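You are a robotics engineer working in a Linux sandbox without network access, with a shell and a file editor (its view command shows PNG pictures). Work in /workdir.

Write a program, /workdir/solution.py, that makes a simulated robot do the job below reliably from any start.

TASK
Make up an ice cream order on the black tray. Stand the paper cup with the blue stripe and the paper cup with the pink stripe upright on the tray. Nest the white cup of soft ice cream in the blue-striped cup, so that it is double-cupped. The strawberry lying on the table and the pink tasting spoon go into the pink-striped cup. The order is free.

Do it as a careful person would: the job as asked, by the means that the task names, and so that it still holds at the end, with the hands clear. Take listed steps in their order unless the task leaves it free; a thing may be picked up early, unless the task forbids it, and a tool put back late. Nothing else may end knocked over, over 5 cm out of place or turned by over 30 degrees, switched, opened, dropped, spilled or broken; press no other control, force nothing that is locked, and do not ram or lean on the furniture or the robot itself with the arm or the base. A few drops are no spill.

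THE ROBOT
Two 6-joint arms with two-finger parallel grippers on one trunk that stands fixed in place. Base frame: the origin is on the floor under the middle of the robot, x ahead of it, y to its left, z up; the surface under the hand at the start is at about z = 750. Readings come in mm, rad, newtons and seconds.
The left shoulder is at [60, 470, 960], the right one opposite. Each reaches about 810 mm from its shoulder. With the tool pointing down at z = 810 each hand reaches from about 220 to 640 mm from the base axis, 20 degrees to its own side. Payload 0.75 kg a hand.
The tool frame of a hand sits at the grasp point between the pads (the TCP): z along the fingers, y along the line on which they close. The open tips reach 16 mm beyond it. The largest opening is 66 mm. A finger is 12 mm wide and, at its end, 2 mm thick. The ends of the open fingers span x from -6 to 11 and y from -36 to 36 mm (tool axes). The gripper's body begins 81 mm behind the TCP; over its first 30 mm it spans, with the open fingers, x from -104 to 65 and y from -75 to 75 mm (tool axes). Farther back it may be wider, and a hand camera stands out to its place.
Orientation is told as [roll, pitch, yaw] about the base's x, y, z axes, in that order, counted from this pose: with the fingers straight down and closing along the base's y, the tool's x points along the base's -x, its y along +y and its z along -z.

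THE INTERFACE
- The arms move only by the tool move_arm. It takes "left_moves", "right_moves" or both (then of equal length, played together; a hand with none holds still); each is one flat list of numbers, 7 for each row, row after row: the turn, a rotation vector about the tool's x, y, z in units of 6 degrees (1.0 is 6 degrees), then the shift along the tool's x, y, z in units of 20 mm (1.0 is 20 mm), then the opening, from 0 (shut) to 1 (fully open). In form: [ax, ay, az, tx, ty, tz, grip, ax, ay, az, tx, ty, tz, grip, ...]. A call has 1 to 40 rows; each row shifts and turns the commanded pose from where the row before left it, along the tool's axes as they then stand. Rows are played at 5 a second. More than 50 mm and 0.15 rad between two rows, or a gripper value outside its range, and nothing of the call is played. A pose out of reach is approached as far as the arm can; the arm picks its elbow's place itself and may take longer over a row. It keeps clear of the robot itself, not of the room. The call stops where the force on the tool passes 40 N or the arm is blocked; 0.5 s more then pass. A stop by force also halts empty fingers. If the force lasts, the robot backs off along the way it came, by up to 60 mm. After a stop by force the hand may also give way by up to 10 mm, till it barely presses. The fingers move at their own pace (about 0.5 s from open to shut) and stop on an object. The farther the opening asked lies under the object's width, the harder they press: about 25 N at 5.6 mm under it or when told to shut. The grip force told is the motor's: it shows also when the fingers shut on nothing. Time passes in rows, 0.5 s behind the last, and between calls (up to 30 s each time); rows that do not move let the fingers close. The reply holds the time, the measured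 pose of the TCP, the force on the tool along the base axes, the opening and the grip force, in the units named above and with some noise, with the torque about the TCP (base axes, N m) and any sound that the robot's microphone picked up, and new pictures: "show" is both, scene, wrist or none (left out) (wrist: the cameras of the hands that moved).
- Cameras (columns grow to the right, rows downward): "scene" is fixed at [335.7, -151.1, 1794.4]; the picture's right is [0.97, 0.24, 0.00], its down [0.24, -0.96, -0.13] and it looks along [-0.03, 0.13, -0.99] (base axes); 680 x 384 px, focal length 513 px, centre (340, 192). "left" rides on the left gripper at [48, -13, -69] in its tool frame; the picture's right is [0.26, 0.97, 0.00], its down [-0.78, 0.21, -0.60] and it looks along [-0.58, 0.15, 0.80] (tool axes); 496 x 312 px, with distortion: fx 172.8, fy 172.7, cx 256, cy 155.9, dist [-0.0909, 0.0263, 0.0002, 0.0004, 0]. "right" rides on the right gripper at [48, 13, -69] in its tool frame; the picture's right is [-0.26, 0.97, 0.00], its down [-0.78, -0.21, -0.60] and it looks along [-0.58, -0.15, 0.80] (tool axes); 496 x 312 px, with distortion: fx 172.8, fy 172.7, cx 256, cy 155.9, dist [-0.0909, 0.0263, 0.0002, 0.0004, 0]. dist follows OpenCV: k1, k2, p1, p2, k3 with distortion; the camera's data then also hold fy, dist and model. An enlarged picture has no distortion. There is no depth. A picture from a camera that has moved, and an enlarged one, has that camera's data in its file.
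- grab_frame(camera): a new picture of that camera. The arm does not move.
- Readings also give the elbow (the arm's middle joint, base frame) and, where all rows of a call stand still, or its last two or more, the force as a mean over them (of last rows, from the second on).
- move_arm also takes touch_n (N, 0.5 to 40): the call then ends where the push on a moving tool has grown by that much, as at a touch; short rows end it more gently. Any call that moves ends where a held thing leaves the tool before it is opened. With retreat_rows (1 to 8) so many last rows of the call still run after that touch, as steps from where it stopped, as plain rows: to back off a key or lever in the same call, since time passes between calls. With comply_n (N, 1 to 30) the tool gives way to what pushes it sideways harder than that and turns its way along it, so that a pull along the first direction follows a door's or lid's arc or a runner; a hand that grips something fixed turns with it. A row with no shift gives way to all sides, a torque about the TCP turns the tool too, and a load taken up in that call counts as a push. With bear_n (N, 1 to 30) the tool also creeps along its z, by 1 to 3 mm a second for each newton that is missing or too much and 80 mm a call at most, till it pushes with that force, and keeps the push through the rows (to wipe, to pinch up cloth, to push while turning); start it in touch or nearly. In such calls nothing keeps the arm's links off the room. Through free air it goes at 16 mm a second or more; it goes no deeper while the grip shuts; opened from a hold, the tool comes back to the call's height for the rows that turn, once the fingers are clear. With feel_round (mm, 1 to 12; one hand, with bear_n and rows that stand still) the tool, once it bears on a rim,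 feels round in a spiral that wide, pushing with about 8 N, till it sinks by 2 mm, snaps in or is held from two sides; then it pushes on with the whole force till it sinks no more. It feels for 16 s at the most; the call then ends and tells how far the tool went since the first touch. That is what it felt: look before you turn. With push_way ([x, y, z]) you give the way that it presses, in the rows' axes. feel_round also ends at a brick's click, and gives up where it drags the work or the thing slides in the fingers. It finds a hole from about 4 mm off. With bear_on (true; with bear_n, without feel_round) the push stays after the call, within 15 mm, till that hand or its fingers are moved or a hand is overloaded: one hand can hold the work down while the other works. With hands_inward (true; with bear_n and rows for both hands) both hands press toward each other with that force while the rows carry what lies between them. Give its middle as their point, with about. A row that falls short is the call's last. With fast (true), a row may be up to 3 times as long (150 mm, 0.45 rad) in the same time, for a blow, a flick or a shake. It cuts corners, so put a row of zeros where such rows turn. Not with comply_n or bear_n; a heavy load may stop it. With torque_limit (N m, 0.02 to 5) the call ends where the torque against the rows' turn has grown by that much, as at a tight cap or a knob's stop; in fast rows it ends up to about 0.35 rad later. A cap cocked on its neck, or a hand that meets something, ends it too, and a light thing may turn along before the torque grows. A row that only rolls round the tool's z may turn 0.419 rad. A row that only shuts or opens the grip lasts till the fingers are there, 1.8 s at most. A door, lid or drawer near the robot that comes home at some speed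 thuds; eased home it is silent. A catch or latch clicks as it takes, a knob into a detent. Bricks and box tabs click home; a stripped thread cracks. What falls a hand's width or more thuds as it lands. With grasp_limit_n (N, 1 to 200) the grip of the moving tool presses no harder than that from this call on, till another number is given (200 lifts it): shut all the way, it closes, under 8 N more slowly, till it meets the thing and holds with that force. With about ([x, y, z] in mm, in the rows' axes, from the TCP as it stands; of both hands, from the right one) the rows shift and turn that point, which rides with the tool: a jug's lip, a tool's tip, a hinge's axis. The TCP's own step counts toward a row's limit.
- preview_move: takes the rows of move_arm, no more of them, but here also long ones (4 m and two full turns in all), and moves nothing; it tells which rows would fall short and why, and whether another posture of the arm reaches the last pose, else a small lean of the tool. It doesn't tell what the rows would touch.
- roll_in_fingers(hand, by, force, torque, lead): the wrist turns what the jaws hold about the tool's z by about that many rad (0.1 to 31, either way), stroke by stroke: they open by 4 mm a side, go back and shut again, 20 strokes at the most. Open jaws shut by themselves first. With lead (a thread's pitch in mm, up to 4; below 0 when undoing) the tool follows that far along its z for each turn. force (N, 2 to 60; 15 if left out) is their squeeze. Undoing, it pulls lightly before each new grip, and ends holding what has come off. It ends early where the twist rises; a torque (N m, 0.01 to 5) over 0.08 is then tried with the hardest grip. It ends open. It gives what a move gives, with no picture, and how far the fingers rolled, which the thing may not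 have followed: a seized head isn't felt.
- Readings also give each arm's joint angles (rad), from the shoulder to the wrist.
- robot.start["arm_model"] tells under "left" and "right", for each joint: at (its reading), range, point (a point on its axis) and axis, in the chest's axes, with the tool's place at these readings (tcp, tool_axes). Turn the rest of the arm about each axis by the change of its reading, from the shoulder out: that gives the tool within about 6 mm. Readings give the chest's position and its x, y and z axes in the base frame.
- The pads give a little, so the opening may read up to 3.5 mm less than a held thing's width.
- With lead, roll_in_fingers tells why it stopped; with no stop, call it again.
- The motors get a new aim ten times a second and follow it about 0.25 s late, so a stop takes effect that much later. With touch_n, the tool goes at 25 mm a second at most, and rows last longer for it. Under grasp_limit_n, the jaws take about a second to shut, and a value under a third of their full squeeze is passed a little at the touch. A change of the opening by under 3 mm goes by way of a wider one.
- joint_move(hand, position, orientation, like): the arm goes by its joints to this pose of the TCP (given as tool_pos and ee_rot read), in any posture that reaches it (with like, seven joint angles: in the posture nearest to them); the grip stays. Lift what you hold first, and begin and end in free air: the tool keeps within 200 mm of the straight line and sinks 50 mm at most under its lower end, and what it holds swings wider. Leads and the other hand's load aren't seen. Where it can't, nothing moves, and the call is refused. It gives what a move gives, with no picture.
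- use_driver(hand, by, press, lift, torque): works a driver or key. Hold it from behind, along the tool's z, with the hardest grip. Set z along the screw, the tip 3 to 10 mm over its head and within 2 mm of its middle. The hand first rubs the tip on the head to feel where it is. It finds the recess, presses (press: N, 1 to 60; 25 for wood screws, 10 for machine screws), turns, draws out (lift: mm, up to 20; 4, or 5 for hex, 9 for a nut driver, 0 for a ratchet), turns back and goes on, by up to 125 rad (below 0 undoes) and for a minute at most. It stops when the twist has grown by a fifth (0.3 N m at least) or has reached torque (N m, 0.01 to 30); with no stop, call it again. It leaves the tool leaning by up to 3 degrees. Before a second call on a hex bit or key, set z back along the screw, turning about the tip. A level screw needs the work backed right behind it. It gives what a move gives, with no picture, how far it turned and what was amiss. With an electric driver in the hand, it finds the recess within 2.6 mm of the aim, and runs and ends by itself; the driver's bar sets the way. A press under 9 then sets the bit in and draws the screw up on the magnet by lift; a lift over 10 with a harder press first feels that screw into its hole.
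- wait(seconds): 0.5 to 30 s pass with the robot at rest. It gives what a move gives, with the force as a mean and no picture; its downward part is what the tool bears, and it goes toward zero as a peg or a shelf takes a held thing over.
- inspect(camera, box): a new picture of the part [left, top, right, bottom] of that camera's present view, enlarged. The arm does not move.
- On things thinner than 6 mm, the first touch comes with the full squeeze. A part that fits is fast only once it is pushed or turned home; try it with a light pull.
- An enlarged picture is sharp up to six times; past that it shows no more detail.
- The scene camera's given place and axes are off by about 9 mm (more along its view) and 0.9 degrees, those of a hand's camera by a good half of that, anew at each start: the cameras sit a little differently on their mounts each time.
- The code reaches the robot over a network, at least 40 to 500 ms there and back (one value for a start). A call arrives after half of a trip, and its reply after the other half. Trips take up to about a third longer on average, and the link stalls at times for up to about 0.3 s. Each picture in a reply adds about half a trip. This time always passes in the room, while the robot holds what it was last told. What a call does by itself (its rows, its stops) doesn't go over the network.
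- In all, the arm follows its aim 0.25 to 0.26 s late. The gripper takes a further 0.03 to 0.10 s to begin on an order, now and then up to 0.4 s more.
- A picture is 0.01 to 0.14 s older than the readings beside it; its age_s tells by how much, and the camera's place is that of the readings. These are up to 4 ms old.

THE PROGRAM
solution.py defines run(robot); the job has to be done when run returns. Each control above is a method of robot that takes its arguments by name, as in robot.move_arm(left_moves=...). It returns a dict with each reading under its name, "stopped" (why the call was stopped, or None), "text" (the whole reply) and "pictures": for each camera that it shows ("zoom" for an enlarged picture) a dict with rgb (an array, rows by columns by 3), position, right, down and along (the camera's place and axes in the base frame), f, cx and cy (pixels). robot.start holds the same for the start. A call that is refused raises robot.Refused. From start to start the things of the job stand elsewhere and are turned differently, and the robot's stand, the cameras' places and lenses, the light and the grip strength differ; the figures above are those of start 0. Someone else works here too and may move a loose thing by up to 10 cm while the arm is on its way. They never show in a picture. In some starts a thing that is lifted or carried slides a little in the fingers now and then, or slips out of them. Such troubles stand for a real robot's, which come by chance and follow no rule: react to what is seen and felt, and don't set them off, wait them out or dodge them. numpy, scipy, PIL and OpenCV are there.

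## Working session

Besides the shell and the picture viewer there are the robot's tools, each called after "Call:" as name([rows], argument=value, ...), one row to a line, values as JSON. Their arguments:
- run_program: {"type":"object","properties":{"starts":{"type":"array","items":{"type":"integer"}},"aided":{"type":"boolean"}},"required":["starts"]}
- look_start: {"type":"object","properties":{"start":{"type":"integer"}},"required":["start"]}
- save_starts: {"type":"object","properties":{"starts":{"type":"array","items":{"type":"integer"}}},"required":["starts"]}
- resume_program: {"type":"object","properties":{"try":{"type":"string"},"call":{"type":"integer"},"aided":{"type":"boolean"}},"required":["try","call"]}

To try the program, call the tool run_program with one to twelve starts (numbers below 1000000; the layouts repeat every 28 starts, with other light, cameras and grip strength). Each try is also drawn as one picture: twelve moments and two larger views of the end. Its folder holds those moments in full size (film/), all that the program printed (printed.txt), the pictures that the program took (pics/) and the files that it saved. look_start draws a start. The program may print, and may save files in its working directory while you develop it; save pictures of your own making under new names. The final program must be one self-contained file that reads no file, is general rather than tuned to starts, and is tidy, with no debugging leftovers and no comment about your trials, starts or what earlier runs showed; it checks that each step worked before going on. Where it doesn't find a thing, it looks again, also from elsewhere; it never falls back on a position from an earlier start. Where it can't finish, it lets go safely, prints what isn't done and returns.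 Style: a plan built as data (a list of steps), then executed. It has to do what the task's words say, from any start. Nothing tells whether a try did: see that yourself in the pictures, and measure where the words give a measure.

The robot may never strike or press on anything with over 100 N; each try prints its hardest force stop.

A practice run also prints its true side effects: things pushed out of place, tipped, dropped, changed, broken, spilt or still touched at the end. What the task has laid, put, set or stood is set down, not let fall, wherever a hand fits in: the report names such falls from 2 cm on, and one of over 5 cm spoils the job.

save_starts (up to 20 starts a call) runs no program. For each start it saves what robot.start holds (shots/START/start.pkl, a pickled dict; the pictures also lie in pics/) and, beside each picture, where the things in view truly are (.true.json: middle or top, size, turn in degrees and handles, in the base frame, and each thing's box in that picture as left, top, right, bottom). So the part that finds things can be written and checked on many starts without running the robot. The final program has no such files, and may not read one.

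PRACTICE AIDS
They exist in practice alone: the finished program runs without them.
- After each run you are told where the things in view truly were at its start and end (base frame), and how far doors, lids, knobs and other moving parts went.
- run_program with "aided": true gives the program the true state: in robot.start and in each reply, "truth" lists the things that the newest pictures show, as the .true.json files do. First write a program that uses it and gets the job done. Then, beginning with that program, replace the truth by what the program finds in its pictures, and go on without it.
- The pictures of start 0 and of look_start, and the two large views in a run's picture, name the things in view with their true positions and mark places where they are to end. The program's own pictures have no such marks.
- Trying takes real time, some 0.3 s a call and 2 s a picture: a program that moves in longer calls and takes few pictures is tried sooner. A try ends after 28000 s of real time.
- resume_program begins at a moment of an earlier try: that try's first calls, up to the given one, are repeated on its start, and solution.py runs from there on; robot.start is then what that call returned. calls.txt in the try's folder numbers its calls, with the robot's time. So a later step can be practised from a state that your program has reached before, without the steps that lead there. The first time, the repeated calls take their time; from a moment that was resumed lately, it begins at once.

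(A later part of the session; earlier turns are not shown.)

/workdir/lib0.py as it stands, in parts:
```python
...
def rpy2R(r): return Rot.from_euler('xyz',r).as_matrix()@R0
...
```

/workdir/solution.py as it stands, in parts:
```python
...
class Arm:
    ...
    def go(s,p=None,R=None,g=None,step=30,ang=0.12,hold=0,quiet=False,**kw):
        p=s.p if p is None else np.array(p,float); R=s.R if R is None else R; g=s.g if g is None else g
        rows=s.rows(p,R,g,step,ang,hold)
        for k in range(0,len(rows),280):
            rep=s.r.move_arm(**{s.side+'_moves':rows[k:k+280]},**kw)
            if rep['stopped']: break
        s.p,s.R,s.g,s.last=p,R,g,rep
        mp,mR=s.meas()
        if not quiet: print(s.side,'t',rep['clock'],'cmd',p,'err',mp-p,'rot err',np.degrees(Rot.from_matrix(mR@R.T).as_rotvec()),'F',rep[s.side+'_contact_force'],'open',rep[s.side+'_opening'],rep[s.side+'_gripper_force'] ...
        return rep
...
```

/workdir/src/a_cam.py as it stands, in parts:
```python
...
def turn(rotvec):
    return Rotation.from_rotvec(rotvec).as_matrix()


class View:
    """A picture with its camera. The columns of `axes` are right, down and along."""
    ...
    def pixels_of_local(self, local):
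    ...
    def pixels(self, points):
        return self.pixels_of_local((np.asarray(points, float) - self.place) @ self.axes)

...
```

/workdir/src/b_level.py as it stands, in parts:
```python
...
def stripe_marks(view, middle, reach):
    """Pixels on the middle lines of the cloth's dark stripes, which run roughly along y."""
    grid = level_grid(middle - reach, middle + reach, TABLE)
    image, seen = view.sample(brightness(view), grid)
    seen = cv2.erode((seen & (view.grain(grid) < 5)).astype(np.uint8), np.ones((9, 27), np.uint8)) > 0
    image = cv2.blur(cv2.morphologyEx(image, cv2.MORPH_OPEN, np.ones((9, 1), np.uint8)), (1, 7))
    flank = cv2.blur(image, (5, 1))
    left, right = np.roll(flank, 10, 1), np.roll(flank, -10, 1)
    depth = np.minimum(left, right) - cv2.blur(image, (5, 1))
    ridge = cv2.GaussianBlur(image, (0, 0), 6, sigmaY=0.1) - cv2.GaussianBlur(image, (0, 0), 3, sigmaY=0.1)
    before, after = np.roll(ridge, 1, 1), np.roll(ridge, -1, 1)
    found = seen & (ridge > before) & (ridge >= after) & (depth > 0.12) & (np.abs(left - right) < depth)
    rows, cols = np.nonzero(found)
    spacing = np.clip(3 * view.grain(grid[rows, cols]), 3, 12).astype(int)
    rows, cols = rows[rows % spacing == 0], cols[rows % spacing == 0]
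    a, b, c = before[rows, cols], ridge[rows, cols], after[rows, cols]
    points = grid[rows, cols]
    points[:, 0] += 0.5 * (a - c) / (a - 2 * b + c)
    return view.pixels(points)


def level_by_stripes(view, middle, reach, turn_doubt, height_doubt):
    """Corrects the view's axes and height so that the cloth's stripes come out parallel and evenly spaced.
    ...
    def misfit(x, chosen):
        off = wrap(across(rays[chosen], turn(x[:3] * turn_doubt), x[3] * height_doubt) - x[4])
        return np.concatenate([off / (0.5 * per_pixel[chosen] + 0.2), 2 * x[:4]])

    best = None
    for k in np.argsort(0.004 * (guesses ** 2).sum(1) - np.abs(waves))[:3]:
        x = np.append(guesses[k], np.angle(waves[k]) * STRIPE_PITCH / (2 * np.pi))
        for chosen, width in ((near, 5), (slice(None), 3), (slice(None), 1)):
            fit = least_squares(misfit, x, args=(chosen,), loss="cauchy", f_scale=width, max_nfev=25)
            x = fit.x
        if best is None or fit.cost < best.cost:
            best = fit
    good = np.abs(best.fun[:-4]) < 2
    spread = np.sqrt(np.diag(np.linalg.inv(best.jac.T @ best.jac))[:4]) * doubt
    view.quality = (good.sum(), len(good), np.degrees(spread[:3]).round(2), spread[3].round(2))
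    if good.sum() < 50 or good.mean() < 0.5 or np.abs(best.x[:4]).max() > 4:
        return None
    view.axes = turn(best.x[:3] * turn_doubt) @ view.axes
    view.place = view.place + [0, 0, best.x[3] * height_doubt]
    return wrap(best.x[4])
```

```bash
cd /workdir; python3 - <<'E'
s=open('src/b_level.py').read()
s=s.replace("""    image = cv2.blur(cv2.morphologyEx(image, cv2.MORPH_OPEN, np.ones((9, 1), np.uint8)), (1, 7))
""","""    image = cv2.blur(cv2.morphologyEx(image, cv2.MORPH_OPEN, np.ones((9, 1), np.uint8)), (1, 7))
    wide_only = cv2.morphologyEx(image, cv2.MORPH_CLOSE, np.ones((1, 5), np.uint8))
""").replace("depth = np.minimum(left, right) - cv2.blur(image, (5, 1))","depth = np.minimum(left, right) - wide_only")
s=s.replace("""    found = seen & (ridge > before) & (ridge >= after) & (depth > 0.12) & (np.abs(left - right) < depth)
""","""    found = seen & (ridge > before) & (ridge >= after) & (depth > 0.12) & (np.abs(left - right) < depth)
    found &= ridge > 0.7 * cv2.dilate(ridge * seen, np.ones((1, 51), np.uint8))
""")
s=s.replace('''loss="cauchy", f_scale=width, max_nfev=25)''','''loss="cauchy", f_scale=width, max_nfev=25,
                                bounds=([-3.5] * 4 + [-np.inf], [3.5] * 4 + [np.inf]))''').replace("np.abs(best.x[:4]).max() > 4","np.abs(best.x[:4]).max() > 3.4")
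open('src/b_level.py','w').write(s)
E
cat > src/c_mount.py <<'E'
# One finger's outline as the hand camera sees it (tool axes; y counts outward from the jaw's opening).
FINGER_OUTLINE = np.array([[-18.5, 4.5, -31.5], [-2.2, 0.2, 16.4], [7.5, 0.6, 16.4], [12.8, 12.1, -9.5]])


def read_at(image, pixels):
    return ndimage.map_coordinates(image, [pixels[..., 1], pixels[..., 0]], order=1, mode="nearest")


def fit_mount(view, image, place, axes, opening):
    """The hand camera's true place and axes in the tool frame, from the outline of the open fingers in
    `image`. `place` and `axes` are the nominal ones."""
    points, tangents, signs = [], [], []
    for sign in (-1, 1):
        corners = (FINGER_OUTLINE + [0, opening / 2, 0]) * [1, sign, 1]
        for a, b, count, skip in zip(corners, corners[1:], (16, 4, 12), (0.06, 0.25, 0.06)):
            points += list(a + np.linspace(skip, 1 - skip, count)[:, None] * (b - a))
            tangents += [(b - a) / np.linalg.norm(b - a)] * count
            signs += [[sign]] * count
    points, tangents, signs = np.array(points), np.array(tangents), np.array(signs)

    def outline(place, axes):
        at = view.pixels_of_local((points - place) @ axes)
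        way = view.pixels_of_local((points + 0.1 * tangents - place) @ axes) - at
        return at, way[..., ::-1] * [1, -1] * signs / np.linalg.norm(way, axis=-1, keepdims=True)

    image = cv2.GaussianBlur(np.minimum(image, 110).astype(np.float32), (0, 0), 0.7)
    soft = np.log(cv2.GaussianBlur(image, (0, 0), 1.5) + 1)
    sideways = np.arange(-10, 10.1)
    shifts = np.stack(np.meshgrid(sideways, sideways, np.arange(-24, 28, 2)), -1).reshape(-1, 3) @ axes.T
    at, outward = outline(place + shifts[:, None], axes)
    contrast = np.clip(read_at(soft, at + 3 * outward) - read_at(soft, at - 3 * outward), -0.5, 0.5)
    x = np.append(shifts[contrast.mean(1).argmax()], np.zeros(3))
    for width in (7, 5, 3):
        at, outward = outline(place + x[:3], turn(x[3:] / 150) @ axes)
        steps = np.arange(-width, width + 0.01, 0.25)
        slope = ndimage.gaussian_filter1d(read_at(image, at[:, None] + steps[:, None] * outward[:, None]), 2, order=1)
        peak = slope.argmax(1)
        clear = (peak > 0) & (peak < len(steps) - 1) & (slope.max(1) > 0.7)
        edge = at + steps[peak][:, None] * outward

        def misfit(x):
            off = ((outline(place + x[:3], turn(x[3:] / 150) @ axes)[0] - edge) * outward).sum(1)
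            return np.append(off[clear] / 0.6, x[3:])

        fit = least_squares(misfit, x, loss="soft_l1")
        x = fit.x
    return place + x[:3], turn(x[3:] / 150) @ axes, (np.abs(fit.fun[:-3]) < 1.5).sum() / len(points)
E
cat > src/d_kin.py <<'E'
SIGN = {"left": -1.0, "right": 1.0}
SHOULDER = {"left": np.array([60.0, 470, 960]), "right": np.array([60.0, -470, 960])}
UPPER_ARM, UPPER_ARM_BEND, FOREARM, HAND = 305.9, 0.1974, 300.0, 200.0
POINTING_DOWN = np.diag([-1.0, 1, -1])


def about_z(angle):
    return turn(np.multiply.outer(angle, [0, 0, 1.0]))


def about_y(angle):
    return turn(np.multiply.outer(angle, [0, 1.0, 0]))


def tool_axes(heading, tilt, spin=0.0):
    """Tool axes with the fingers leaning `tilt` from straight down toward `heading`, spun about themselves."""
    return about_z(heading) @ about_y(-np.asarray(tilt)) @ about_z(spin) @ POINTING_DOWN


def forward(side, q):
    """TCP and tool axes for joint angles (..., 6)."""
    q, s = np.asarray(q, float), SIGN[side]
    base = about_z(s * q[..., 0])
    forearm = base @ about_y(q[..., 1] + q[..., 2])
    axes = forearm @ about_z(s * q[..., 3]) @ about_y(q[..., 4]) @ about_z(s * q[..., 5])
    upper = base @ about_y(q[..., 1] + UPPER_ARM_BEND)
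    return SHOULDER[side] + UPPER_ARM * upper[..., 2] + FOREARM * forearm[..., 2] + HAND * axes[..., 2], axes


def inverse(side, tcp, axes):
    """Joint angles for tool poses (elbow up, wrist bent forward); NaN where out of reach."""
    s = SIGN[side]
    wrist = tcp - HAND * axes[..., 2] - SHOULDER[side]
    span = np.linalg.norm(wrist, axis=-1)
    near = np.clip(span, 20, UPPER_ARM + FOREARM - 0.01)
    heading = np.arctan2(wrist[..., 1], wrist[..., 0])
    line = np.arccos(wrist[..., 2] / span)
    upper = line - np.arccos((UPPER_ARM ** 2 + near ** 2 - FOREARM ** 2) / (2 * UPPER_ARM * near))
    fore = line + np.arccos((FOREARM ** 2 + near ** 2 - UPPER_ARM ** 2) / (2 * FOREARM * near))
    m = np.swapaxes(about_z(heading) @ about_y(fore), -1, -2) @ axes
    q = np.stack([s * heading, upper - UPPER_ARM_BEND, fore - upper + UPPER_ARM_BEND,
                  s * np.arctan2(m[..., 1, 2], m[..., 0, 2]), np.arccos(np.clip(m[..., 2, 2], -1, 1)),
                  s * np.arctan2(m[..., 2, 1], -m[..., 2, 0])], -1)
    return np.where((span == near)[..., None], q, np.nan)
E
cat > t.py <<'E'
import pickle,sys,time,json
from lib0 import rpy2R
for f in ('a_cam','b_level','c_mount','d_kin'): exec(open(f'src/{f}.py').read())
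np.set_printoptions(precision=1,suppress=True,linewidth=200)
J=[0,1,3,4,5,6]
for run in ('runs/004_start0','runs/004_start1'):
    L=pickle.load(open(run+'/log.pkl','rb'))
    for side in ('left','right'):
        s=L[0][2]; p=np.array(s[side+'_tool_pos']); R=rpy2R(s[side+'_ee_rot']); v=View(s['pictures'][side])
        c0,M0=R.T@(v.place-p),R.T@v.axes
        c,M,ok=fit_mount(v,v.rgb.mean(2),c0,M0,66.); print(side,c0,c,ok)
        qp=np.array(s[side+'_joint angles'])[J]; D=[]
        for i,(n,k,r) in enumerate(L):
            if side+'_moves' in k and not (side=='left' and i>24):
                for row in np.reshape(k[side+'_moves'],(-1,7)):
                    p=p+R@row[3:6]*20; R=R@turn(row[:3]*np.radians(6))
                q=np.array(r[side+'_joint angles'])[J]; qc=inverse(side,p,R)
                if run[-1]=='0': print('  ',i,'fk',forward(side,q)[0]-r[side+'_tool_pos'],'moved',(qc-qp)*1000//1,'q-qc mrad',(q-qc)*1000); 
                qp=qc
            if side in r.get('pictures',{}):
                v=View(r['pictures'][side]); pm=np.array(r[side+'_tool_pos']); Rm=rpy2R(r[side+'_ee_rot'])
                d0=Rm.T@(v.place-pm)-c0
                v.place,v.axes=pm+Rm@c,Rm@M
                ph=level_by_stripes(v,v.place[:2],400,0.06,7)
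                if ph is None: print('fail',i,v.quality); continue
                Rt=v.axes@M.T; pt=v.place-Rt@c-[ph,0,0]
                D.append((i,np.array(r[side+'_joint angles'])[J],pt,Rt,v.quality[:2],d0))
        def res(x):
            o=[]
            for i,q,pt,Rt,*_ in D:
                pp,RR=forward(side,q+x[:6]); o.append([((pp-pt)[0]-x[6]+20.25)%40.5-20.25,(pp-pt)[2]-x[7],*np.degrees(Rotation.from_matrix(RR@Rt.T).as_rotvec())])
            return np.array(o)
        x0=np.zeros(8); x0[6]=(forward(side,D[0][1])[0]-D[0][2])[0]
        x=least_squares(lambda x:np.r_[(res(x)/[1,1,.3,.3,.3]).ravel(),x[:6]/0.05,x[7]/5],x0).x
        print(side,'offsets deg',np.degrees(x[:6]),x[6:])
        for d,e in zip(D,res(x)): print('    ',d[0],e,'model dp',forward(side,d[1]+x[:6])[0]-forward(side,d[1])[0],int(d[4][0]),d[4][1],d[5])
E
python3 t.py
```

```text
left [ 47.9 -13.4 -68.4] [ 46.9 -14.5 -67.5] 1.0
   1 fk [ 0.1  0.1 -0.2] moved [-1105.  -640.   584.    -1.    42. -1103.] q-qc mrad [-2.6  9.  17.6 12.  -5.2 -3.6]
   12 fk [ 0.4 -0.4  0.4] moved [1184.  397. -238.   -1. -161.  660.] q-qc mrad [  0.1 -17.3  11.7   0.   -3.9   5.7]
   13 fk [ 0.2 -0.7 -0.4] moved [   0.  115.  208.   -1. -324.    0.] q-qc mrad [  2.1 -13.5 -14.5  -3.   14.4   5.7]
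   14 fk [ 0.1 -0.6 -0.4] moved [   0.   94.   64.   -1. -159.    0.] q-qc mrad [  2.1 -10.  -15.7  -3.   12.1   5.7]
   15 fk [ 0.2 -0.2  0.1] moved [   0. -165. -156.    0.  319.   -1.] q-qc mrad [ 2.1 21.8  8.4 -3.  -3.8  5.7]
   16 fk [ 0.1 -0.4 -0.9] moved [-328.  315. -101. -138. -732. -223.] q-qc mrad [ 7.  -9.   2.1  1.9 16.5  8. ]
   17 fk [ 0.7 -0.6  0.4] moved [   0.  141.   44.  -81. -184.   87.] q-qc mrad [  2.  -11.8  -9.3   9.8   7.9  -8. ]
   18 fk [ 0.7 -0.8  0.4] moved [0. 0. 0. 0. 0. 0.] q-qc mrad [ -0.   -9.8  -7.3  26.8   4.9 -23. ]
   19 fk [ 0.1 -0.3 -0.8] moved [0. 0. 0. 0. 0. 0.] q-qc mrad [ -0.   -7.8  -5.3  21.8   2.9 -23. ]
   20 fk [ 0.3  0.4 -1.1] moved [   0. -247. -143.  117.  384. -131.] q-qc mrad [ 3.  32.4 10.   2.1 -2.5  0.9]
   21 fk [ 0.2 -0.7 -0.1] moved [ 364.  231. -461.  101.  746. -745.] q-qc mrad [ 0.2 -7.4 -1.7 -3.   1.4  9. ]
   22 fk [-0.3 -0.5 -0.6] moved [   0.   62.  134.    0. -197.    0.] q-qc mrad [  2.2  -5.6 -17.1  -3.   12.2   9. ]
   23 fk [ 0.4 -0.4 -0.6] moved [ 113.   92. -361. -288.  467. 2723.] q-qc mrad [ 4.4 -4.9  1.1 -2.7 -4.8 -4.8]
   24 fk [-0.1 -0.5 -0.4] moved [ -214.   260.  -183.   224. -1148. -2088.] q-qc mrad [  2.3   2.  -10.1  -9.9   9.8   4.5]
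left offsets deg [ 0.  -0.1  0.  -0.3  2.6 -1.8] [-22.3  -0.9]
     0 [ 0.1 -0.1  0.2  0.  -0.1] model dp [-4.9  7.8  0.6] 723 734 [0. 0. 0.]
     13 [ 0.  -0.7  0.  -0.1 -0. ] model dp [-4.3  8.1  0.3] 588 604 [-0.4  0.3  0. ]
     14 [ 0.1 -0.9  0.  -0.   0. ] model dp [-4.3  8.   0.3] 448 482 [-0.3  0.1 -0.2]
     16 [0.2 0.1 0.  0.1 0. ] model dp [-5.4  6.1 -3.7] 416 419 [ 0.2  0.3 -0. ]
     17 [ 0.5  0.9 -0.  -0.1  0.1] model dp [-4.9  6.3 -3.8] 237 245 [0.3 0.3 0. ]
     18 [ 0.4  1.5 -0.1 -0.1  0.1] model dp [-5.   6.2 -3.8] 239 247 [ 0.   0.2 -0.1]
     19 [-0.3  0.5  0.2  0.1  0.1] model dp [-5.   6.2 -3.8] 245 249 [ 0.2  0.4 -0.1]
     22 [-1.2 -0.5 -0.   0.1 -0. ] model dp [-3.9  8.2  0.5] 515 538 [-1.1  0.8 -0.3]
     23 [-0.1  0.1  0.3  0.   0.1] model dp [-3.2  8.3  2.5] 467 473 [ 0.6  0.6 -0.8]
     24 [ 0.4 -1.1 -0.2 -0.2 -0.3] model dp [-2.8  5.4 -6.2] 171 172 [ 0.2  0.5 -0.1]
right [ 47.7  11.7 -69.9] [ 49.1  13.2 -72.5] 1.0
   2 fk [ 0.2  0.1 -0.4] moved [-1258.  -659.   870.     0.  -227. -1258.] q-qc mrad [ -9.6  -9.   12.6  17.    1.8 -10.6]
   31 fk [-0.   0.4 -0.2] moved [1175.  694. -645.   -1.  -51.  477.] q-qc mrad [ -5.5 -11.    5.8   2.   -1.5  -0.3]
   32 fk [-0.1 -0.  -0.8] moved [   0.   80.  218.   -1. -300.    0.] q-qc mrad [ -1.5 -11.8  -8.6   2.    9.8  -0.3]
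   33 fk [0.6 0.7 0. ] moved [   0.   72.   63.   -1. -137.   -1.] q-qc mrad [ -1.5  -5.8 -13.3   2.    6.5  -0.3]
   34 fk [ 0.1  0.2 -0.8] moved [   0. -126. -157.    0.  281.    0.] q-qc mrad [-1.5 30.4 -2.7  2.   0.7 -0.3]
   35 fk [ 0.5  0.2 -0.3] moved [-398.  236.  -52.  106. -703. -468.] q-qc mrad [ 5.1 -7.2  2.7  1.3 12.3  1.2]
   36 fk [ 0.2  0.1 -1. ] moved [   0.  117.   46.   33. -164.  -40.] q-qc mrad [  3.1  -6.1 -12.2  11.7  13.   -6.7]
   37 fk [0.5 0.4 0.1] moved [   0. -200. -154.  -55.  350.   66.] q-qc mrad [ 3.1 30.2 10.3 10.  -5.8 -5.2]
   38 fk [ 0.5 -0.  -0.1] moved [ -485.  -871.  1043.   760.   410. -1646.] q-qc mrad [ 3.  12.5 -1.9 13.5 -6.1 -8.6]
   39 fk [ 0.5  0.4 -0.1] moved [   0.  317.  205.  240. -304. -489.] q-qc mrad [  3.  -11.6  -8.3   9.4  11.6  -4.7]
   40 fk [ 0.7 -0.  -0. ] moved [   0.  293.   29.  261. -114. -400.] q-qc mrad [  6.  -15.5  -7.3   7.4  15.1  -0.2]
   41 fk [ 0.2 -0.  -0.8] moved [0. 0. 0. 0. 0. 0.] q-qc mrad [ 6.  -8.5 -5.3 12.4 13.1 -3.2]
   42 fk [ 0.5 -0.  -0.6] moved [0. 0. 0. 0. 0. 0.] q-qc mrad [ 6.  -8.5 -5.3 12.4 13.1 -3.2]
right offsets deg [-0.7 -0.2  0.2  3.  -2.   0.9] [-7.9 -2.7]
     0 [-0.  -2.  -0.1 -0.2  0. ] model dp [-1.   7.6  1.2] 568 579 [0. 0. 0.]
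     32 [-0.5 -1.6  0.  -0.1  0.1] model dp [0.7 7.4 1.5] 509 537 [0.7 0.1 0.3]
     33 [ 0.1 -0.7  0.1 -0.2  0.1] model dp [1.3 7.1 1.6] 431 460 [0.2 0.2 0.2]
     35 [ 0.7  1.6  0.  -0.1  0. ] model dp [6.3 1.3 5.6] 339 343 [ 0.3 -0.1 -0.1]
     36 [ 0.2  0.1  0.1 -0.  -0.1] model dp [ 7.5 -0.2  5.7] 154 157 [ 0.2  0.1 -0.1]
     39 [-0.3  0.4  0.1  0.1 -0.1] model dp [12.1 -2.4  1.7] 139 159 [ 0.5  0.6 -0.3]
     40 [ 0.2  0.6  0.1 -0.  -0. ] model dp [11.2 -5.6 -1.4] 158 167 [ 0.5  0.9 -0.5]
     41 [-0.2  0.7  0.1  0.1  0. ] model dp [11.2 -5.7 -1.5] 156 162 [ 0.5  0.8 -0.2]
     42 [-0.1  0.9  0.1  0.  -0. ] model dp [11.2 -5.7 -1.5] 153 160 [ 0.6  0.6 -0.1]
left [ 48.5 -12.8 -68.2] [ 44.2 -10.6 -63. ] 1.0
left offsets deg [-0.7  0.1 -0.1  2.2  1.8 -1.2] [-10.9  -2.7]
     0 [-0.   0.2  0.1 -0.1 -0.2] model dp [-6.1  2.7 -0. ] 693 707 [0. 0. 0.]
     13 [ 0.2  0.1 -0.1 -0.  -0. ] model dp [-6.2  1.3 -0.2] 637 659 [-0.1 -0.4  0. ]
     14 [ 0.2 -0.3  0.  -0.  -0. ] model dp [-6.   1.8 -0.2] 453 479 [-0.2 -0.6 -0.2]
     16 [0.4 0.6 0.1 0.  0.1] model dp [-4.3  3.5 -3.1] 363 369 [ 0.2 -1.  -0.1]
     17 [-0.1 -0.5 -0.1  0.  -0. ] model dp [-4.1  4.  -3.1] 240 248 [ 0.4 -0.4 -0.2]
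     18 [-0.1  0.1  0.   0.  -0. ] model dp [-4.   4.1 -3.2] 205 212 [ 0.4 -0.3 -0.2]
     19 [ 0.2  0.2 -0.  -0.1 -0. ] model dp [-4.   4.  -3.1] 231 236 [ 0.3 -0.5 -0.6]
     22 [-0.5 -0.5 -0.1 -0.   0.1] model dp [-5.5  3.  -0.3] 580 603 [-0.7 -0.5 -0. ]
     23 [-0.3 -0.1  0.2 -0.   0. ] model dp [-5.8  4.6 -1.9] 509 521 [ 0.   0.6 -0.4]
     24 [-0.   0.2  0.   0.   0.1] model dp [ 0.1  5.4 -4.7] 166 170 [ 0.4 -0.8 -0.8]
right [ 48.3  12.3 -69.9] [ 45.6   8.  -61.8] 0.90625
right offsets deg [ 0.2  1.2 -1.6 -2.9  1.5  1.9] [ 3.5 -6.3]
     0 [-0.5  0.7  0.9 -0.1 -0.5] model dp [ 7.5 -3.6 -0.6] 716 736 [0. 0. 0.]
     32 [ 0.2 -1.   0.7  0.3 -0.3] model dp [ 7.4 -2.3 -1.7] 519 554 [ 0.7  0.5 -0.1]
     33 [ 0.3 -1.4  0.7  0.3 -0.3] model dp [ 7.  -2.  -2.2] 393 423 [ 0.8  0.5 -0.2]
     35 [ 1.2 -0.6  0.2  0.3 -0.1] model dp [ 2.8 -4.5 -5.5] 313 316 [ 0.4  0.4 -0.2]
     36 [ 1.4 -0.9  0.3  0.2 -0. ] model dp [ 2.  -3.9 -5.8] 105 113 [ 0.2  0.6 -0.7]
     39 [-0.1  1.8 -0.3  0.2  0.5] model dp [-1.4 -0.9 -3. ] 179 195 [-0.6  1.3 -0.2]
     40 [-0.6  0.3  0.1 -0.   0.6] model dp [-1.9  1.3 -2.5] 166 186 [-0.6  1.4 -0.3]
     41 [-1.1  0.4 -0.  -0.1  0.6] model dp [-1.9  1.3 -2.5] 168 190 [-0.6  0.7 -0.3]
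     42 [-0.7  0.5  0.  -0.1  0.6] model dp [-1.9  1.3 -2.5] 168 189 [-0.6  0.9 -0.4]
```

```bash
cd /workdir; cat > src/e_arm.py <<'E'
class Trouble(Exception):
    """A step did not go as planned."""


def angle_between(a, b):
    return Rotation.from_matrix(np.swapaxes(a, -1, -2) @ b).magnitude()


class Arm:
    """One arm. Poses given to it and told by it are true ones: the joints' hidden offsets are learnt from
    the hand camera, and their friction from how far each joint trails its command."""

    def __init__(self, robot, side):
        self.robot, self.side = robot, side
        self.read(robot.start)
        self.command = self.read_pose
        self.grip = 1.0
        self.offsets, self.shift = np.zeros(6), np.zeros(3)
        self.sightings = []
        self.lead = np.array([[-3, -25, -9, -8, -11, -5], [2, 9, 11, 8, 4, 5]]) / 1000.0
        self.push = np.zeros(6)
        view = View(robot.start["pictures"][side])
        tcp, axes = self.read_pose
        self.nominal_mount = self.mount = (view.place - tcp) @ axes, axes.T @ view.axes
        self.open_fingers = view.rgb.mean(2)

    def read(self, reply):
        axes = Rotation.from_euler("xyz", reply[self.side + "_ee_rot"]).as_matrix() @ POINTING_DOWN
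        self.read_pose = np.array(reply[self.side + "_tool_pos"], float), axes
        self.read_q = np.array(reply[self.side + "_joint angles"], float)[[0, 1, 3, 4, 5, 6]]
        self.opening = float(reply[self.side + "_opening"])
        self.reply = reply

    @property
    def q(self):
        return self.read_q + self.offsets

    @property
    def pose(self):
        tcp, axes = forward(self.side, self.q)
        return tcp + self.read_pose[0] - forward(self.side, self.read_q)[0] + self.shift, axes

    def joints(self, tcp, axes):
        return inverse(self.side, tcp - self.shift, axes)

    def play(self, commands, **options):
        """Sends the arm through commanded poses, in as many rows and calls as that takes."""
        rows = []
        for tcp, axes in commands:
            start, start_axes = self.command
            spin = Rotation.from_matrix(start_axes.T @ axes).as_rotvec()
            count = int(max(np.linalg.norm(tcp - start) / 48, np.linalg.norm(spin) / 0.145)) + 1
            for k in range(count):
                shift = (tcp - start) @ start_axes @ turn(spin * k / count) / count
                rows.append([*np.degrees(spin / count) / 6, *shift / 20, self.grip])
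            self.command = tcp, axes
        for k in range(0, len(rows), 40):
            self.read(self.robot.move_arm(**{self.side + "_moves": np.ravel(rows[k:k + 40]).tolist()}, **options))
            if self.reply["stopped"] or "out of reach" in self.reply["text"]:
                self.command, self.push = self.read_pose, np.zeros(6)
                raise Trouble(f"the {self.side} arm stopped short: {self.reply['stopped'] or 'out of reach'}")

    def follow(self, path, learn=True):
        """Plays a path of true joint angles, one row each, leading every joint by its friction."""
        commands, before, travel = [], self.q, np.zeros(6)
        for q in path:
            step, before = q - before, q
            travel = np.where(step * travel < 0, step, travel + step)
            share = np.clip((np.abs(travel) - 0.001) / 0.004, 0, 1)
            self.push += share * (np.where(travel > 0, self.lead[1], self.lead[0]) - self.push)
            commands.append(forward(self.side, q - self.offsets + self.push))
        start = self.read_q
        self.play(commands)
        if learn:
            trailing = path[-1] - self.offsets + self.push - self.read_q
            for j in np.nonzero((np.abs(travel) > 0.01) & (np.abs(self.read_q - start) > 0.008))[0]:
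                way = int(travel[j] > 0)
                self.lead[way, j] += 0.5 * np.clip(trailing[j] - self.lead[way, j], -0.01, 0.01)

    def line(self, tcp, axes=None, step=8.0, learn=True):
        start, start_axes = self.pose
        axes = start_axes if axes is None else axes
        spin = Rotation.from_matrix(axes @ start_axes.T).as_rotvec()
        count = int(max(np.linalg.norm(tcp - start) / step, np.linalg.norm(spin) / 0.1)) + 1
        share = np.arange(1, count + 1)[:, None] / count
        path = self.joints(start + share * (tcp - start), turn(share * spin) @ start_axes)
        if np.isnan(path).any():
            raise Trouble(f"the {self.side} arm can't reach {np.round(tcp)}")
        self.follow(path, learn)

    def settle(self, tcp, axes, tolerance=1.0, tries=6):
        """Nudges the joints until the TCP is on the spot. Returns the distance left."""
        goal = self.joints(tcp, axes)
        for _ in range(tries):
            if np.linalg.norm(tcp - self.pose[0]) < tolerance:
                break
            miss = goal - self.q
            held = inverse(self.side, *self.command) - self.read_q
            breakaway = 0.7 * np.where(miss > 0, self.lead[1], self.lead[0])
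            held = np.where(miss > 0, np.maximum(held, breakaway), np.minimum(held, breakaway)) * (np.abs(miss) > 0.0015) \
                + held * (np.abs(miss) <= 0.0015)
            self.push = np.clip(held, -0.06, 0.06)
            self.play([forward(self.side, goal - self.offsets + self.push)])
        return np.linalg.norm(tcp - self.pose[0])

    def fingers(self, opening, force=None, rows=3):
        self.grip = float(np.clip(opening / 66.0, 0, 1))
        self.play([self.command] * rows, **({"grasp_limit_n": force} if force else {}))

    def look(self, stripe_offset):
        """A picture from the hand camera with its true pose; it also improves the joints' offsets."""
        self.play([self.command], show="wrist")
        view = View(self.reply["pictures"][self.side])
        if self.opening > 65 and len(self.sightings) < 2:
            self.open_fingers = np.maximum(self.open_fingers, view.rgb.mean(2))
            place, axes, share = fit_mount(view, self.open_fingers, *self.nominal_mount, 66.0)
            self.mount = place, axes
            print(self.side, "mount", place, share)
        tcp, axes = self.pose
        view.place, view.axes = tcp + axes @ self.mount[0], axes @ self.mount[1]
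        doubt = (0.02, 3) if len(self.sightings) > 1 else (0.05, 7)
        seen = level_by_stripes(view, view.place[:2], 400, *doubt)
        if seen is not None:
            view.place[0] += (stripe_offset - seen + STRIPE_PITCH / 2) % STRIPE_PITCH - STRIPE_PITCH / 2
            self.sightings.append((self.read_q, view.place, view.axes))
            self.calibrate()
            view.place = self.pose[0] + view.axes @ self.mount[1].T @ self.mount[0]
            print(self.side, "look: corr", self.pose[0] - tcp, np.degrees(angle_between(axes, self.pose[1])).round(2), "offs", np.degrees(self.offsets), self.shift, view.quality[:2])
        else:
            print(self.side, "look: no stripes", getattr(view, "quality", None))
        return view

    def calibrate(self):
        q, places, cameras = (np.array(column) for column in zip(*self.sightings))
        axes = cameras @ self.mount[1].T
        tcps = places - axes @ self.mount[0]
        weights = np.append(np.ones(len(q) - 1), 3)[:, None]

        def misfit(x):
            tcp, model = forward(self.side, q + x[:6])
            off = np.column_stack([(tcp - tcps)[:, ::2] + x[6:], Rotation.from_matrix(
                model @ np.swapaxes(axes, 1, 2)).as_rotvec() / 0.005])
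            return np.concatenate([(off * weights).ravel(), x / [0.008, 0.01, 0.01, 0.05, 0.05, 0.05, 5, 2]])

        x = least_squares(misfit, np.append(self.offsets, self.shift[::2]), loss="soft_l1", f_scale=2, x_scale="jac").x
        self.offsets = x[:6]
        self.shift[::2] += (tcps[-1] - self.pose[0])[::2]
E
cat > logged.py <<'E'
import pickle, time
np.set_printoptions(precision=1, suppress=True, linewidth=200)
class Logged:
    def __init__(s,r):
        s._r=r; s.start=r.start; s.Refused=r.Refused; s.log=[('start',{},r.start)]
    def __getattr__(s,n):
        f=getattr(s._r,n)
        def g(**k):
            rep=f(**k); s.log.append((n,k,rep)); return rep
        return g
    def save(s): pickle.dump(s.log,open('log.pkl','wb'))
def truth(rep,name):
    c=[t for t in rep['truth'] if t['name']==name]
    if name=='tasting spoon': c.sort(key=lambda t:t['centre'][0])
    return c[0] if c else None
_run=run
def run(robot):
    robot=Logged(robot); t=time.time()
    try: _run(robot)
    finally: robot.save(); print('wall',time.time()-t)
E
cat > ex3.py <<'E'
def run(robot):
    A=Arm(robot,'right'); B=Arm(robot,'left'); rad=np.radians
    sv=View(robot.start['pictures']['scene']); ph=level_by_stripes(sv,np.array([500.,0]),np.array([350,600]),0.015,10)
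    pic0=View(robot.start['pictures']['scene'])
    def zoom(P,mm):
        u,v=sv.pixels(P); d=(P-sv.place)@sv.axes[:,2]; k=mm*sv.matrix[0,0]/d
        k=min(k,1); u=np.clip(u,340*k,680-340*k); v=np.clip(v,192*k,384-192*k)
        return robot.inspect(camera='scene',box=[int(u-340*k),int(v-192*k),int(u+340*k),int(v+192*k)])
    def go(a,p,R,step=25,tol=1.0,tries=6):
        p=np.array(p,float); n=len(robot.log); a.line(p,R,step); e=a.pose[0]-p; a.settle(p,R,tol,tries)
        print(a.side,'to',p,'first',e,'then',a.pose[0]-p,'calls',len(robot.log)-n,'F',a.reply[a.side+'_contact_force'],'lead',(a.lead*1000).round().astype(int).tolist())
    go(B,[300,500,1050],tool_axes(0,0),30,9)
    R=tool_axes(rad(40),0); go(A,[380,-250,950],R,30,3); A.look(ph)
    for d in ([0,0,-30],[0,0,-5],[0,0,5],[0,0,30],[5,0,0],[-5,0,0],[0,5,0],[0,-5,0],[30,0,0],[0,0,-3],[-30,0,0]):
        go(A,A.pose[0]+d,R,8)
    A.look(ph)
    # finger silhouettes
    R=tool_axes(rad(90),rad(88)); go(A,[420,-100,1000],R,30,2); zoom(A.pose[0]-40*R[:,2],0.4); print('sil',A.pose)
    R=tool_axes(rad(90),rad(88),rad(-90))
    if abs(A.joints(A.pose[0],R)[5]-A.q[5])>2: R=tool_axes(rad(90),rad(88),rad(90))
    go(A,[420,-100,1000],R,30,2); A.fingers(0); zoom(A.pose[0]-40*R[:,2],0.4); print('sil',A.pose); A.fingers(66)
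    w=np.array(truth(robot.start,'small white ice cream cup')['centre']); w[2]=0
    h=rad(80); t=rad(55); R=tool_axes(h,t); f=np.array([np.cos(h),np.sin(h),0])
    def tip(s,d): return w+s*f+[0,0,821-d]-R@[2.5,0,16]
    go(A,tip(-60,-120),R,25,3)
    go(A,tip(-60,-30),R,20,2); A.look(ph)
    go(A,tip(-50,40),R,10); A.look(ph); zoom(w+[0,0,820],0.4)
E
cat src/[a-e]_*.py ex3.py logged.py > solution.py
```

```text
(no output)
```

Call:
run_program(starts=[5], aided=true)

```text
start 5: the program ran to its end; ended at 81 s after 60 calls; force stops 0; side effects: none; picture: runs/005_start5/film.png
truly, at the start (base frame, mm): blue striped paper cup middle [290.0, -112.0, 786.0], turned -124.0 degrees; serving tray middle [497.0, -92.0, 758.0], turned -104.0 degrees; small white ice cream cup middle [351.0, -297.0, 804.0], turned -80.0 degrees; pink striped paper cup middle [420.0, 245.0, 786.0], turned 86.0 degrees; strawberry middle [509.0, 219.0, 765.0], turned -117.0 degrees; tasting spoon middle [321.0, 75.0, 752.0], turned -100.0 degrees; tasting spoon middle [571.0, 403.0, 752.0], turned -89.0 degrees; tasting spoon middle [607.0, 395.0, 752.0], turned -85.0 degrees; marker pen middle [450.0, -320.0, 759.0], turned -85.0 degrees; paper cup middle [455.0, 540.0, 786.0], turned -40.0 degrees
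truly, at the end (base frame, mm): blue striped paper cup middle [290.0, -112.0, 786.0], turned -124.0 degrees; serving tray middle [497.0, -92.0, 758.0], turned -104.0 degrees; small white ice cream cup middle [351.0, -297.0, 804.0], turned -80.0 degrees; pink striped paper cup middle [420.0, 245.0, 786.0], turned 86.0 degrees; strawberry middle [509.0, 219.0, 765.0], turned -117.0 degrees; tasting spoon middle [321.0, 75.0, 752.0], turned -100.0 degrees; marker pen middle [450.0, -320.0, 759.0], turned -85.0 degrees; data lead plug middle [528.0, -365.0, 753.0], turned -165.0 degrees; data lead plug middle [556.0, -552.0, 753.0], turned -140.0 degrees; paper cup middle [455.0, 540.0, 786.0], turned -40.0 degrees; sundae bowl middle [240.0, -670.0, 773.0], turned -90.0 degrees; paper cup middle [460.0, 640.0, 786.0], turned -90.0 degrees; kitchen scale middle [500.0, -690.0, 759.0], turned -90.0 degrees; green striped paper cup middle [565.0, 540.0, 786.0], turned 160.0 degrees; kitchen scale tare button middle [414.0, -745.0, 769.0], slid to -0.0 (shut 0.0, open 2.0); paper cup middle [570.0, 640.0, 786.0], turned 110.0 degrees
truly, parts that move: kitchen scale tare button slides from 0 (shut) to 2 (open) mm: -0 at the start, -0 to -0 on the way, -0 at the end
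8, 7, 5]]
right to [ 394.7 -254.   948.8] first [ 0.4 -1.7  0.9] then [0.4 0.2 0.1] calls 4 F [14.7, 8.9, 1.5] lead [[-2, -25, -9, -8, -4, 2], [2, 9, 8, 8, 7, 5]]
right to [ 390.1 -253.8  948.9] first [ 2.1 -1.1  1.9] then [ 0.7 -0.3  0.4] calls 5 F [9.2, 7.4, 1.4] lead [[-2, -26, -9, -8, -4, 2], [2, 9, 11, 8, 7, 5]]
right to [ 390.8 -249.   949.3] first [ 0.5 -0.5  0.7] then [0.  0.3 0.3] calls 2 F [12.6, 8.8, 2.4] lead [[-2, -26, -7, -8, -4, 2], [3, 9, 11, 8, 7, 7]]
right to [ 390.9 -253.7  949.6] first [-0.3 -0.4  0.4] then [-0.3 -0.4  0.4] calls 1 F [14.6, 10.2, 1.5] lead [[-1, -25, -7, -8, -4, 4], [3, 9, 10, 8, 7, 7]]
right to [ 420.5 -254.1  950. ] first [-1.7  0.1 -0.2] then [0.2 0.1 0.4] calls 2 F [-14.3, -8.1, -6.0] lead [[-1, -25, -9, -8, -4, 5], [3, 10, 10, 8, 8, 7]]
right to [ 420.7 -254.   947.4] first [ 0.  -1.  -0.4] then [ 0.9 -0.3 -0.2] calls 3 F [-1.9, -1.5, -8.8] lead [[-1, -25, -9, -8, -4, 5], [3, 10, 10, 8, 8, 7]]
right to [ 391.6 -254.3  947.2] first [-0.  -0.9  0.6] then [-0.9  0.   0.2] calls 4 F [-13.6, -7.2, -2.7] lead [[-1, -25, -9, -8, -4, 5], [4, 10, 10, 8, 8, 8]]
right mount [ 46.4  11.2 -74.9] 0.984375
right look: corr [-0.   0.1  0.1] 0.14 offs [-0.2  0.  -0.3 -0.8 -0.1  2.2] [ 6.8  0.  -0.3] (np.int64(586), 621)
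right to [ 420. -100. 1000.] first [-0.1  1.   2.1] then [-1.3  0.  -0.8] calls 3 F [10.0, 5.0, -4.6] lead [[-1, -25, -8, -8, -4, 0], [3, 11, 10, 4, 8, 8]]
sil (array([ 418.7, -100. ,  999.2]), array([[-0., -1., -0.],
       [-0., -0.,  1.],
       [-1.,  0., -0.]]))
right to [ 420. -100. 1000.] first [ 0.6 -0.4  0. ] then [ 0.6 -0.4  0. ] calls 1 F [7.0, 2.8, -5.9] lead [[-1, -25, -8, -8, -4, 0], [3, 11, 10, 4, 8, 5]]
sil (array([ 420.4, -100.5,  999.9]), array([[-1.,  0.,  0.],
       [ 0.,  0.,  1.],
       [ 0.,  1., -0.]]))
right to [ 338.6 -367.6  952.2] first [-2.1  2.8  1. ] then [-2.7 -0.  -1. ] calls 2 F [-0.2, -0.2, -6.9] lead [[-2, -25, -8, -13, -7, 5], [3, 11, 7, 4, 8, 5]]
right to [ 338.6 -367.6  862.2] first [-0.1  4.   0.4] then [-0.3 -0.1  0.6] calls 3 F [-2.4, 1.1, -8.0] lead [[-2, -25, -8, -13, -11, 9], [3, 6, 6, -1, 8, 5]]
right look: no stripes (np.int64(84), 150, array([0.2, 0.1, 0.2]), np.float64(0.86))
right to [ 340.3 -357.7  792.2] first [-0.2  4.1  1.4] then [-0.3  2.   2. ] calls 7 F [-7.5, 2.3, 8.3] lead [[-2, -25, -7, -13, -15, 4], [-2, 5, 6, -5, 8, 5]]
right look: corr [-0.4  2.3  0.4] 1.02 offs [ 0.3  0.1  0.1 -0.7 -0.4  3. ] [9.6 0.  1.6] (np.int64(119), 120)
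wall 123.36048412322998
```

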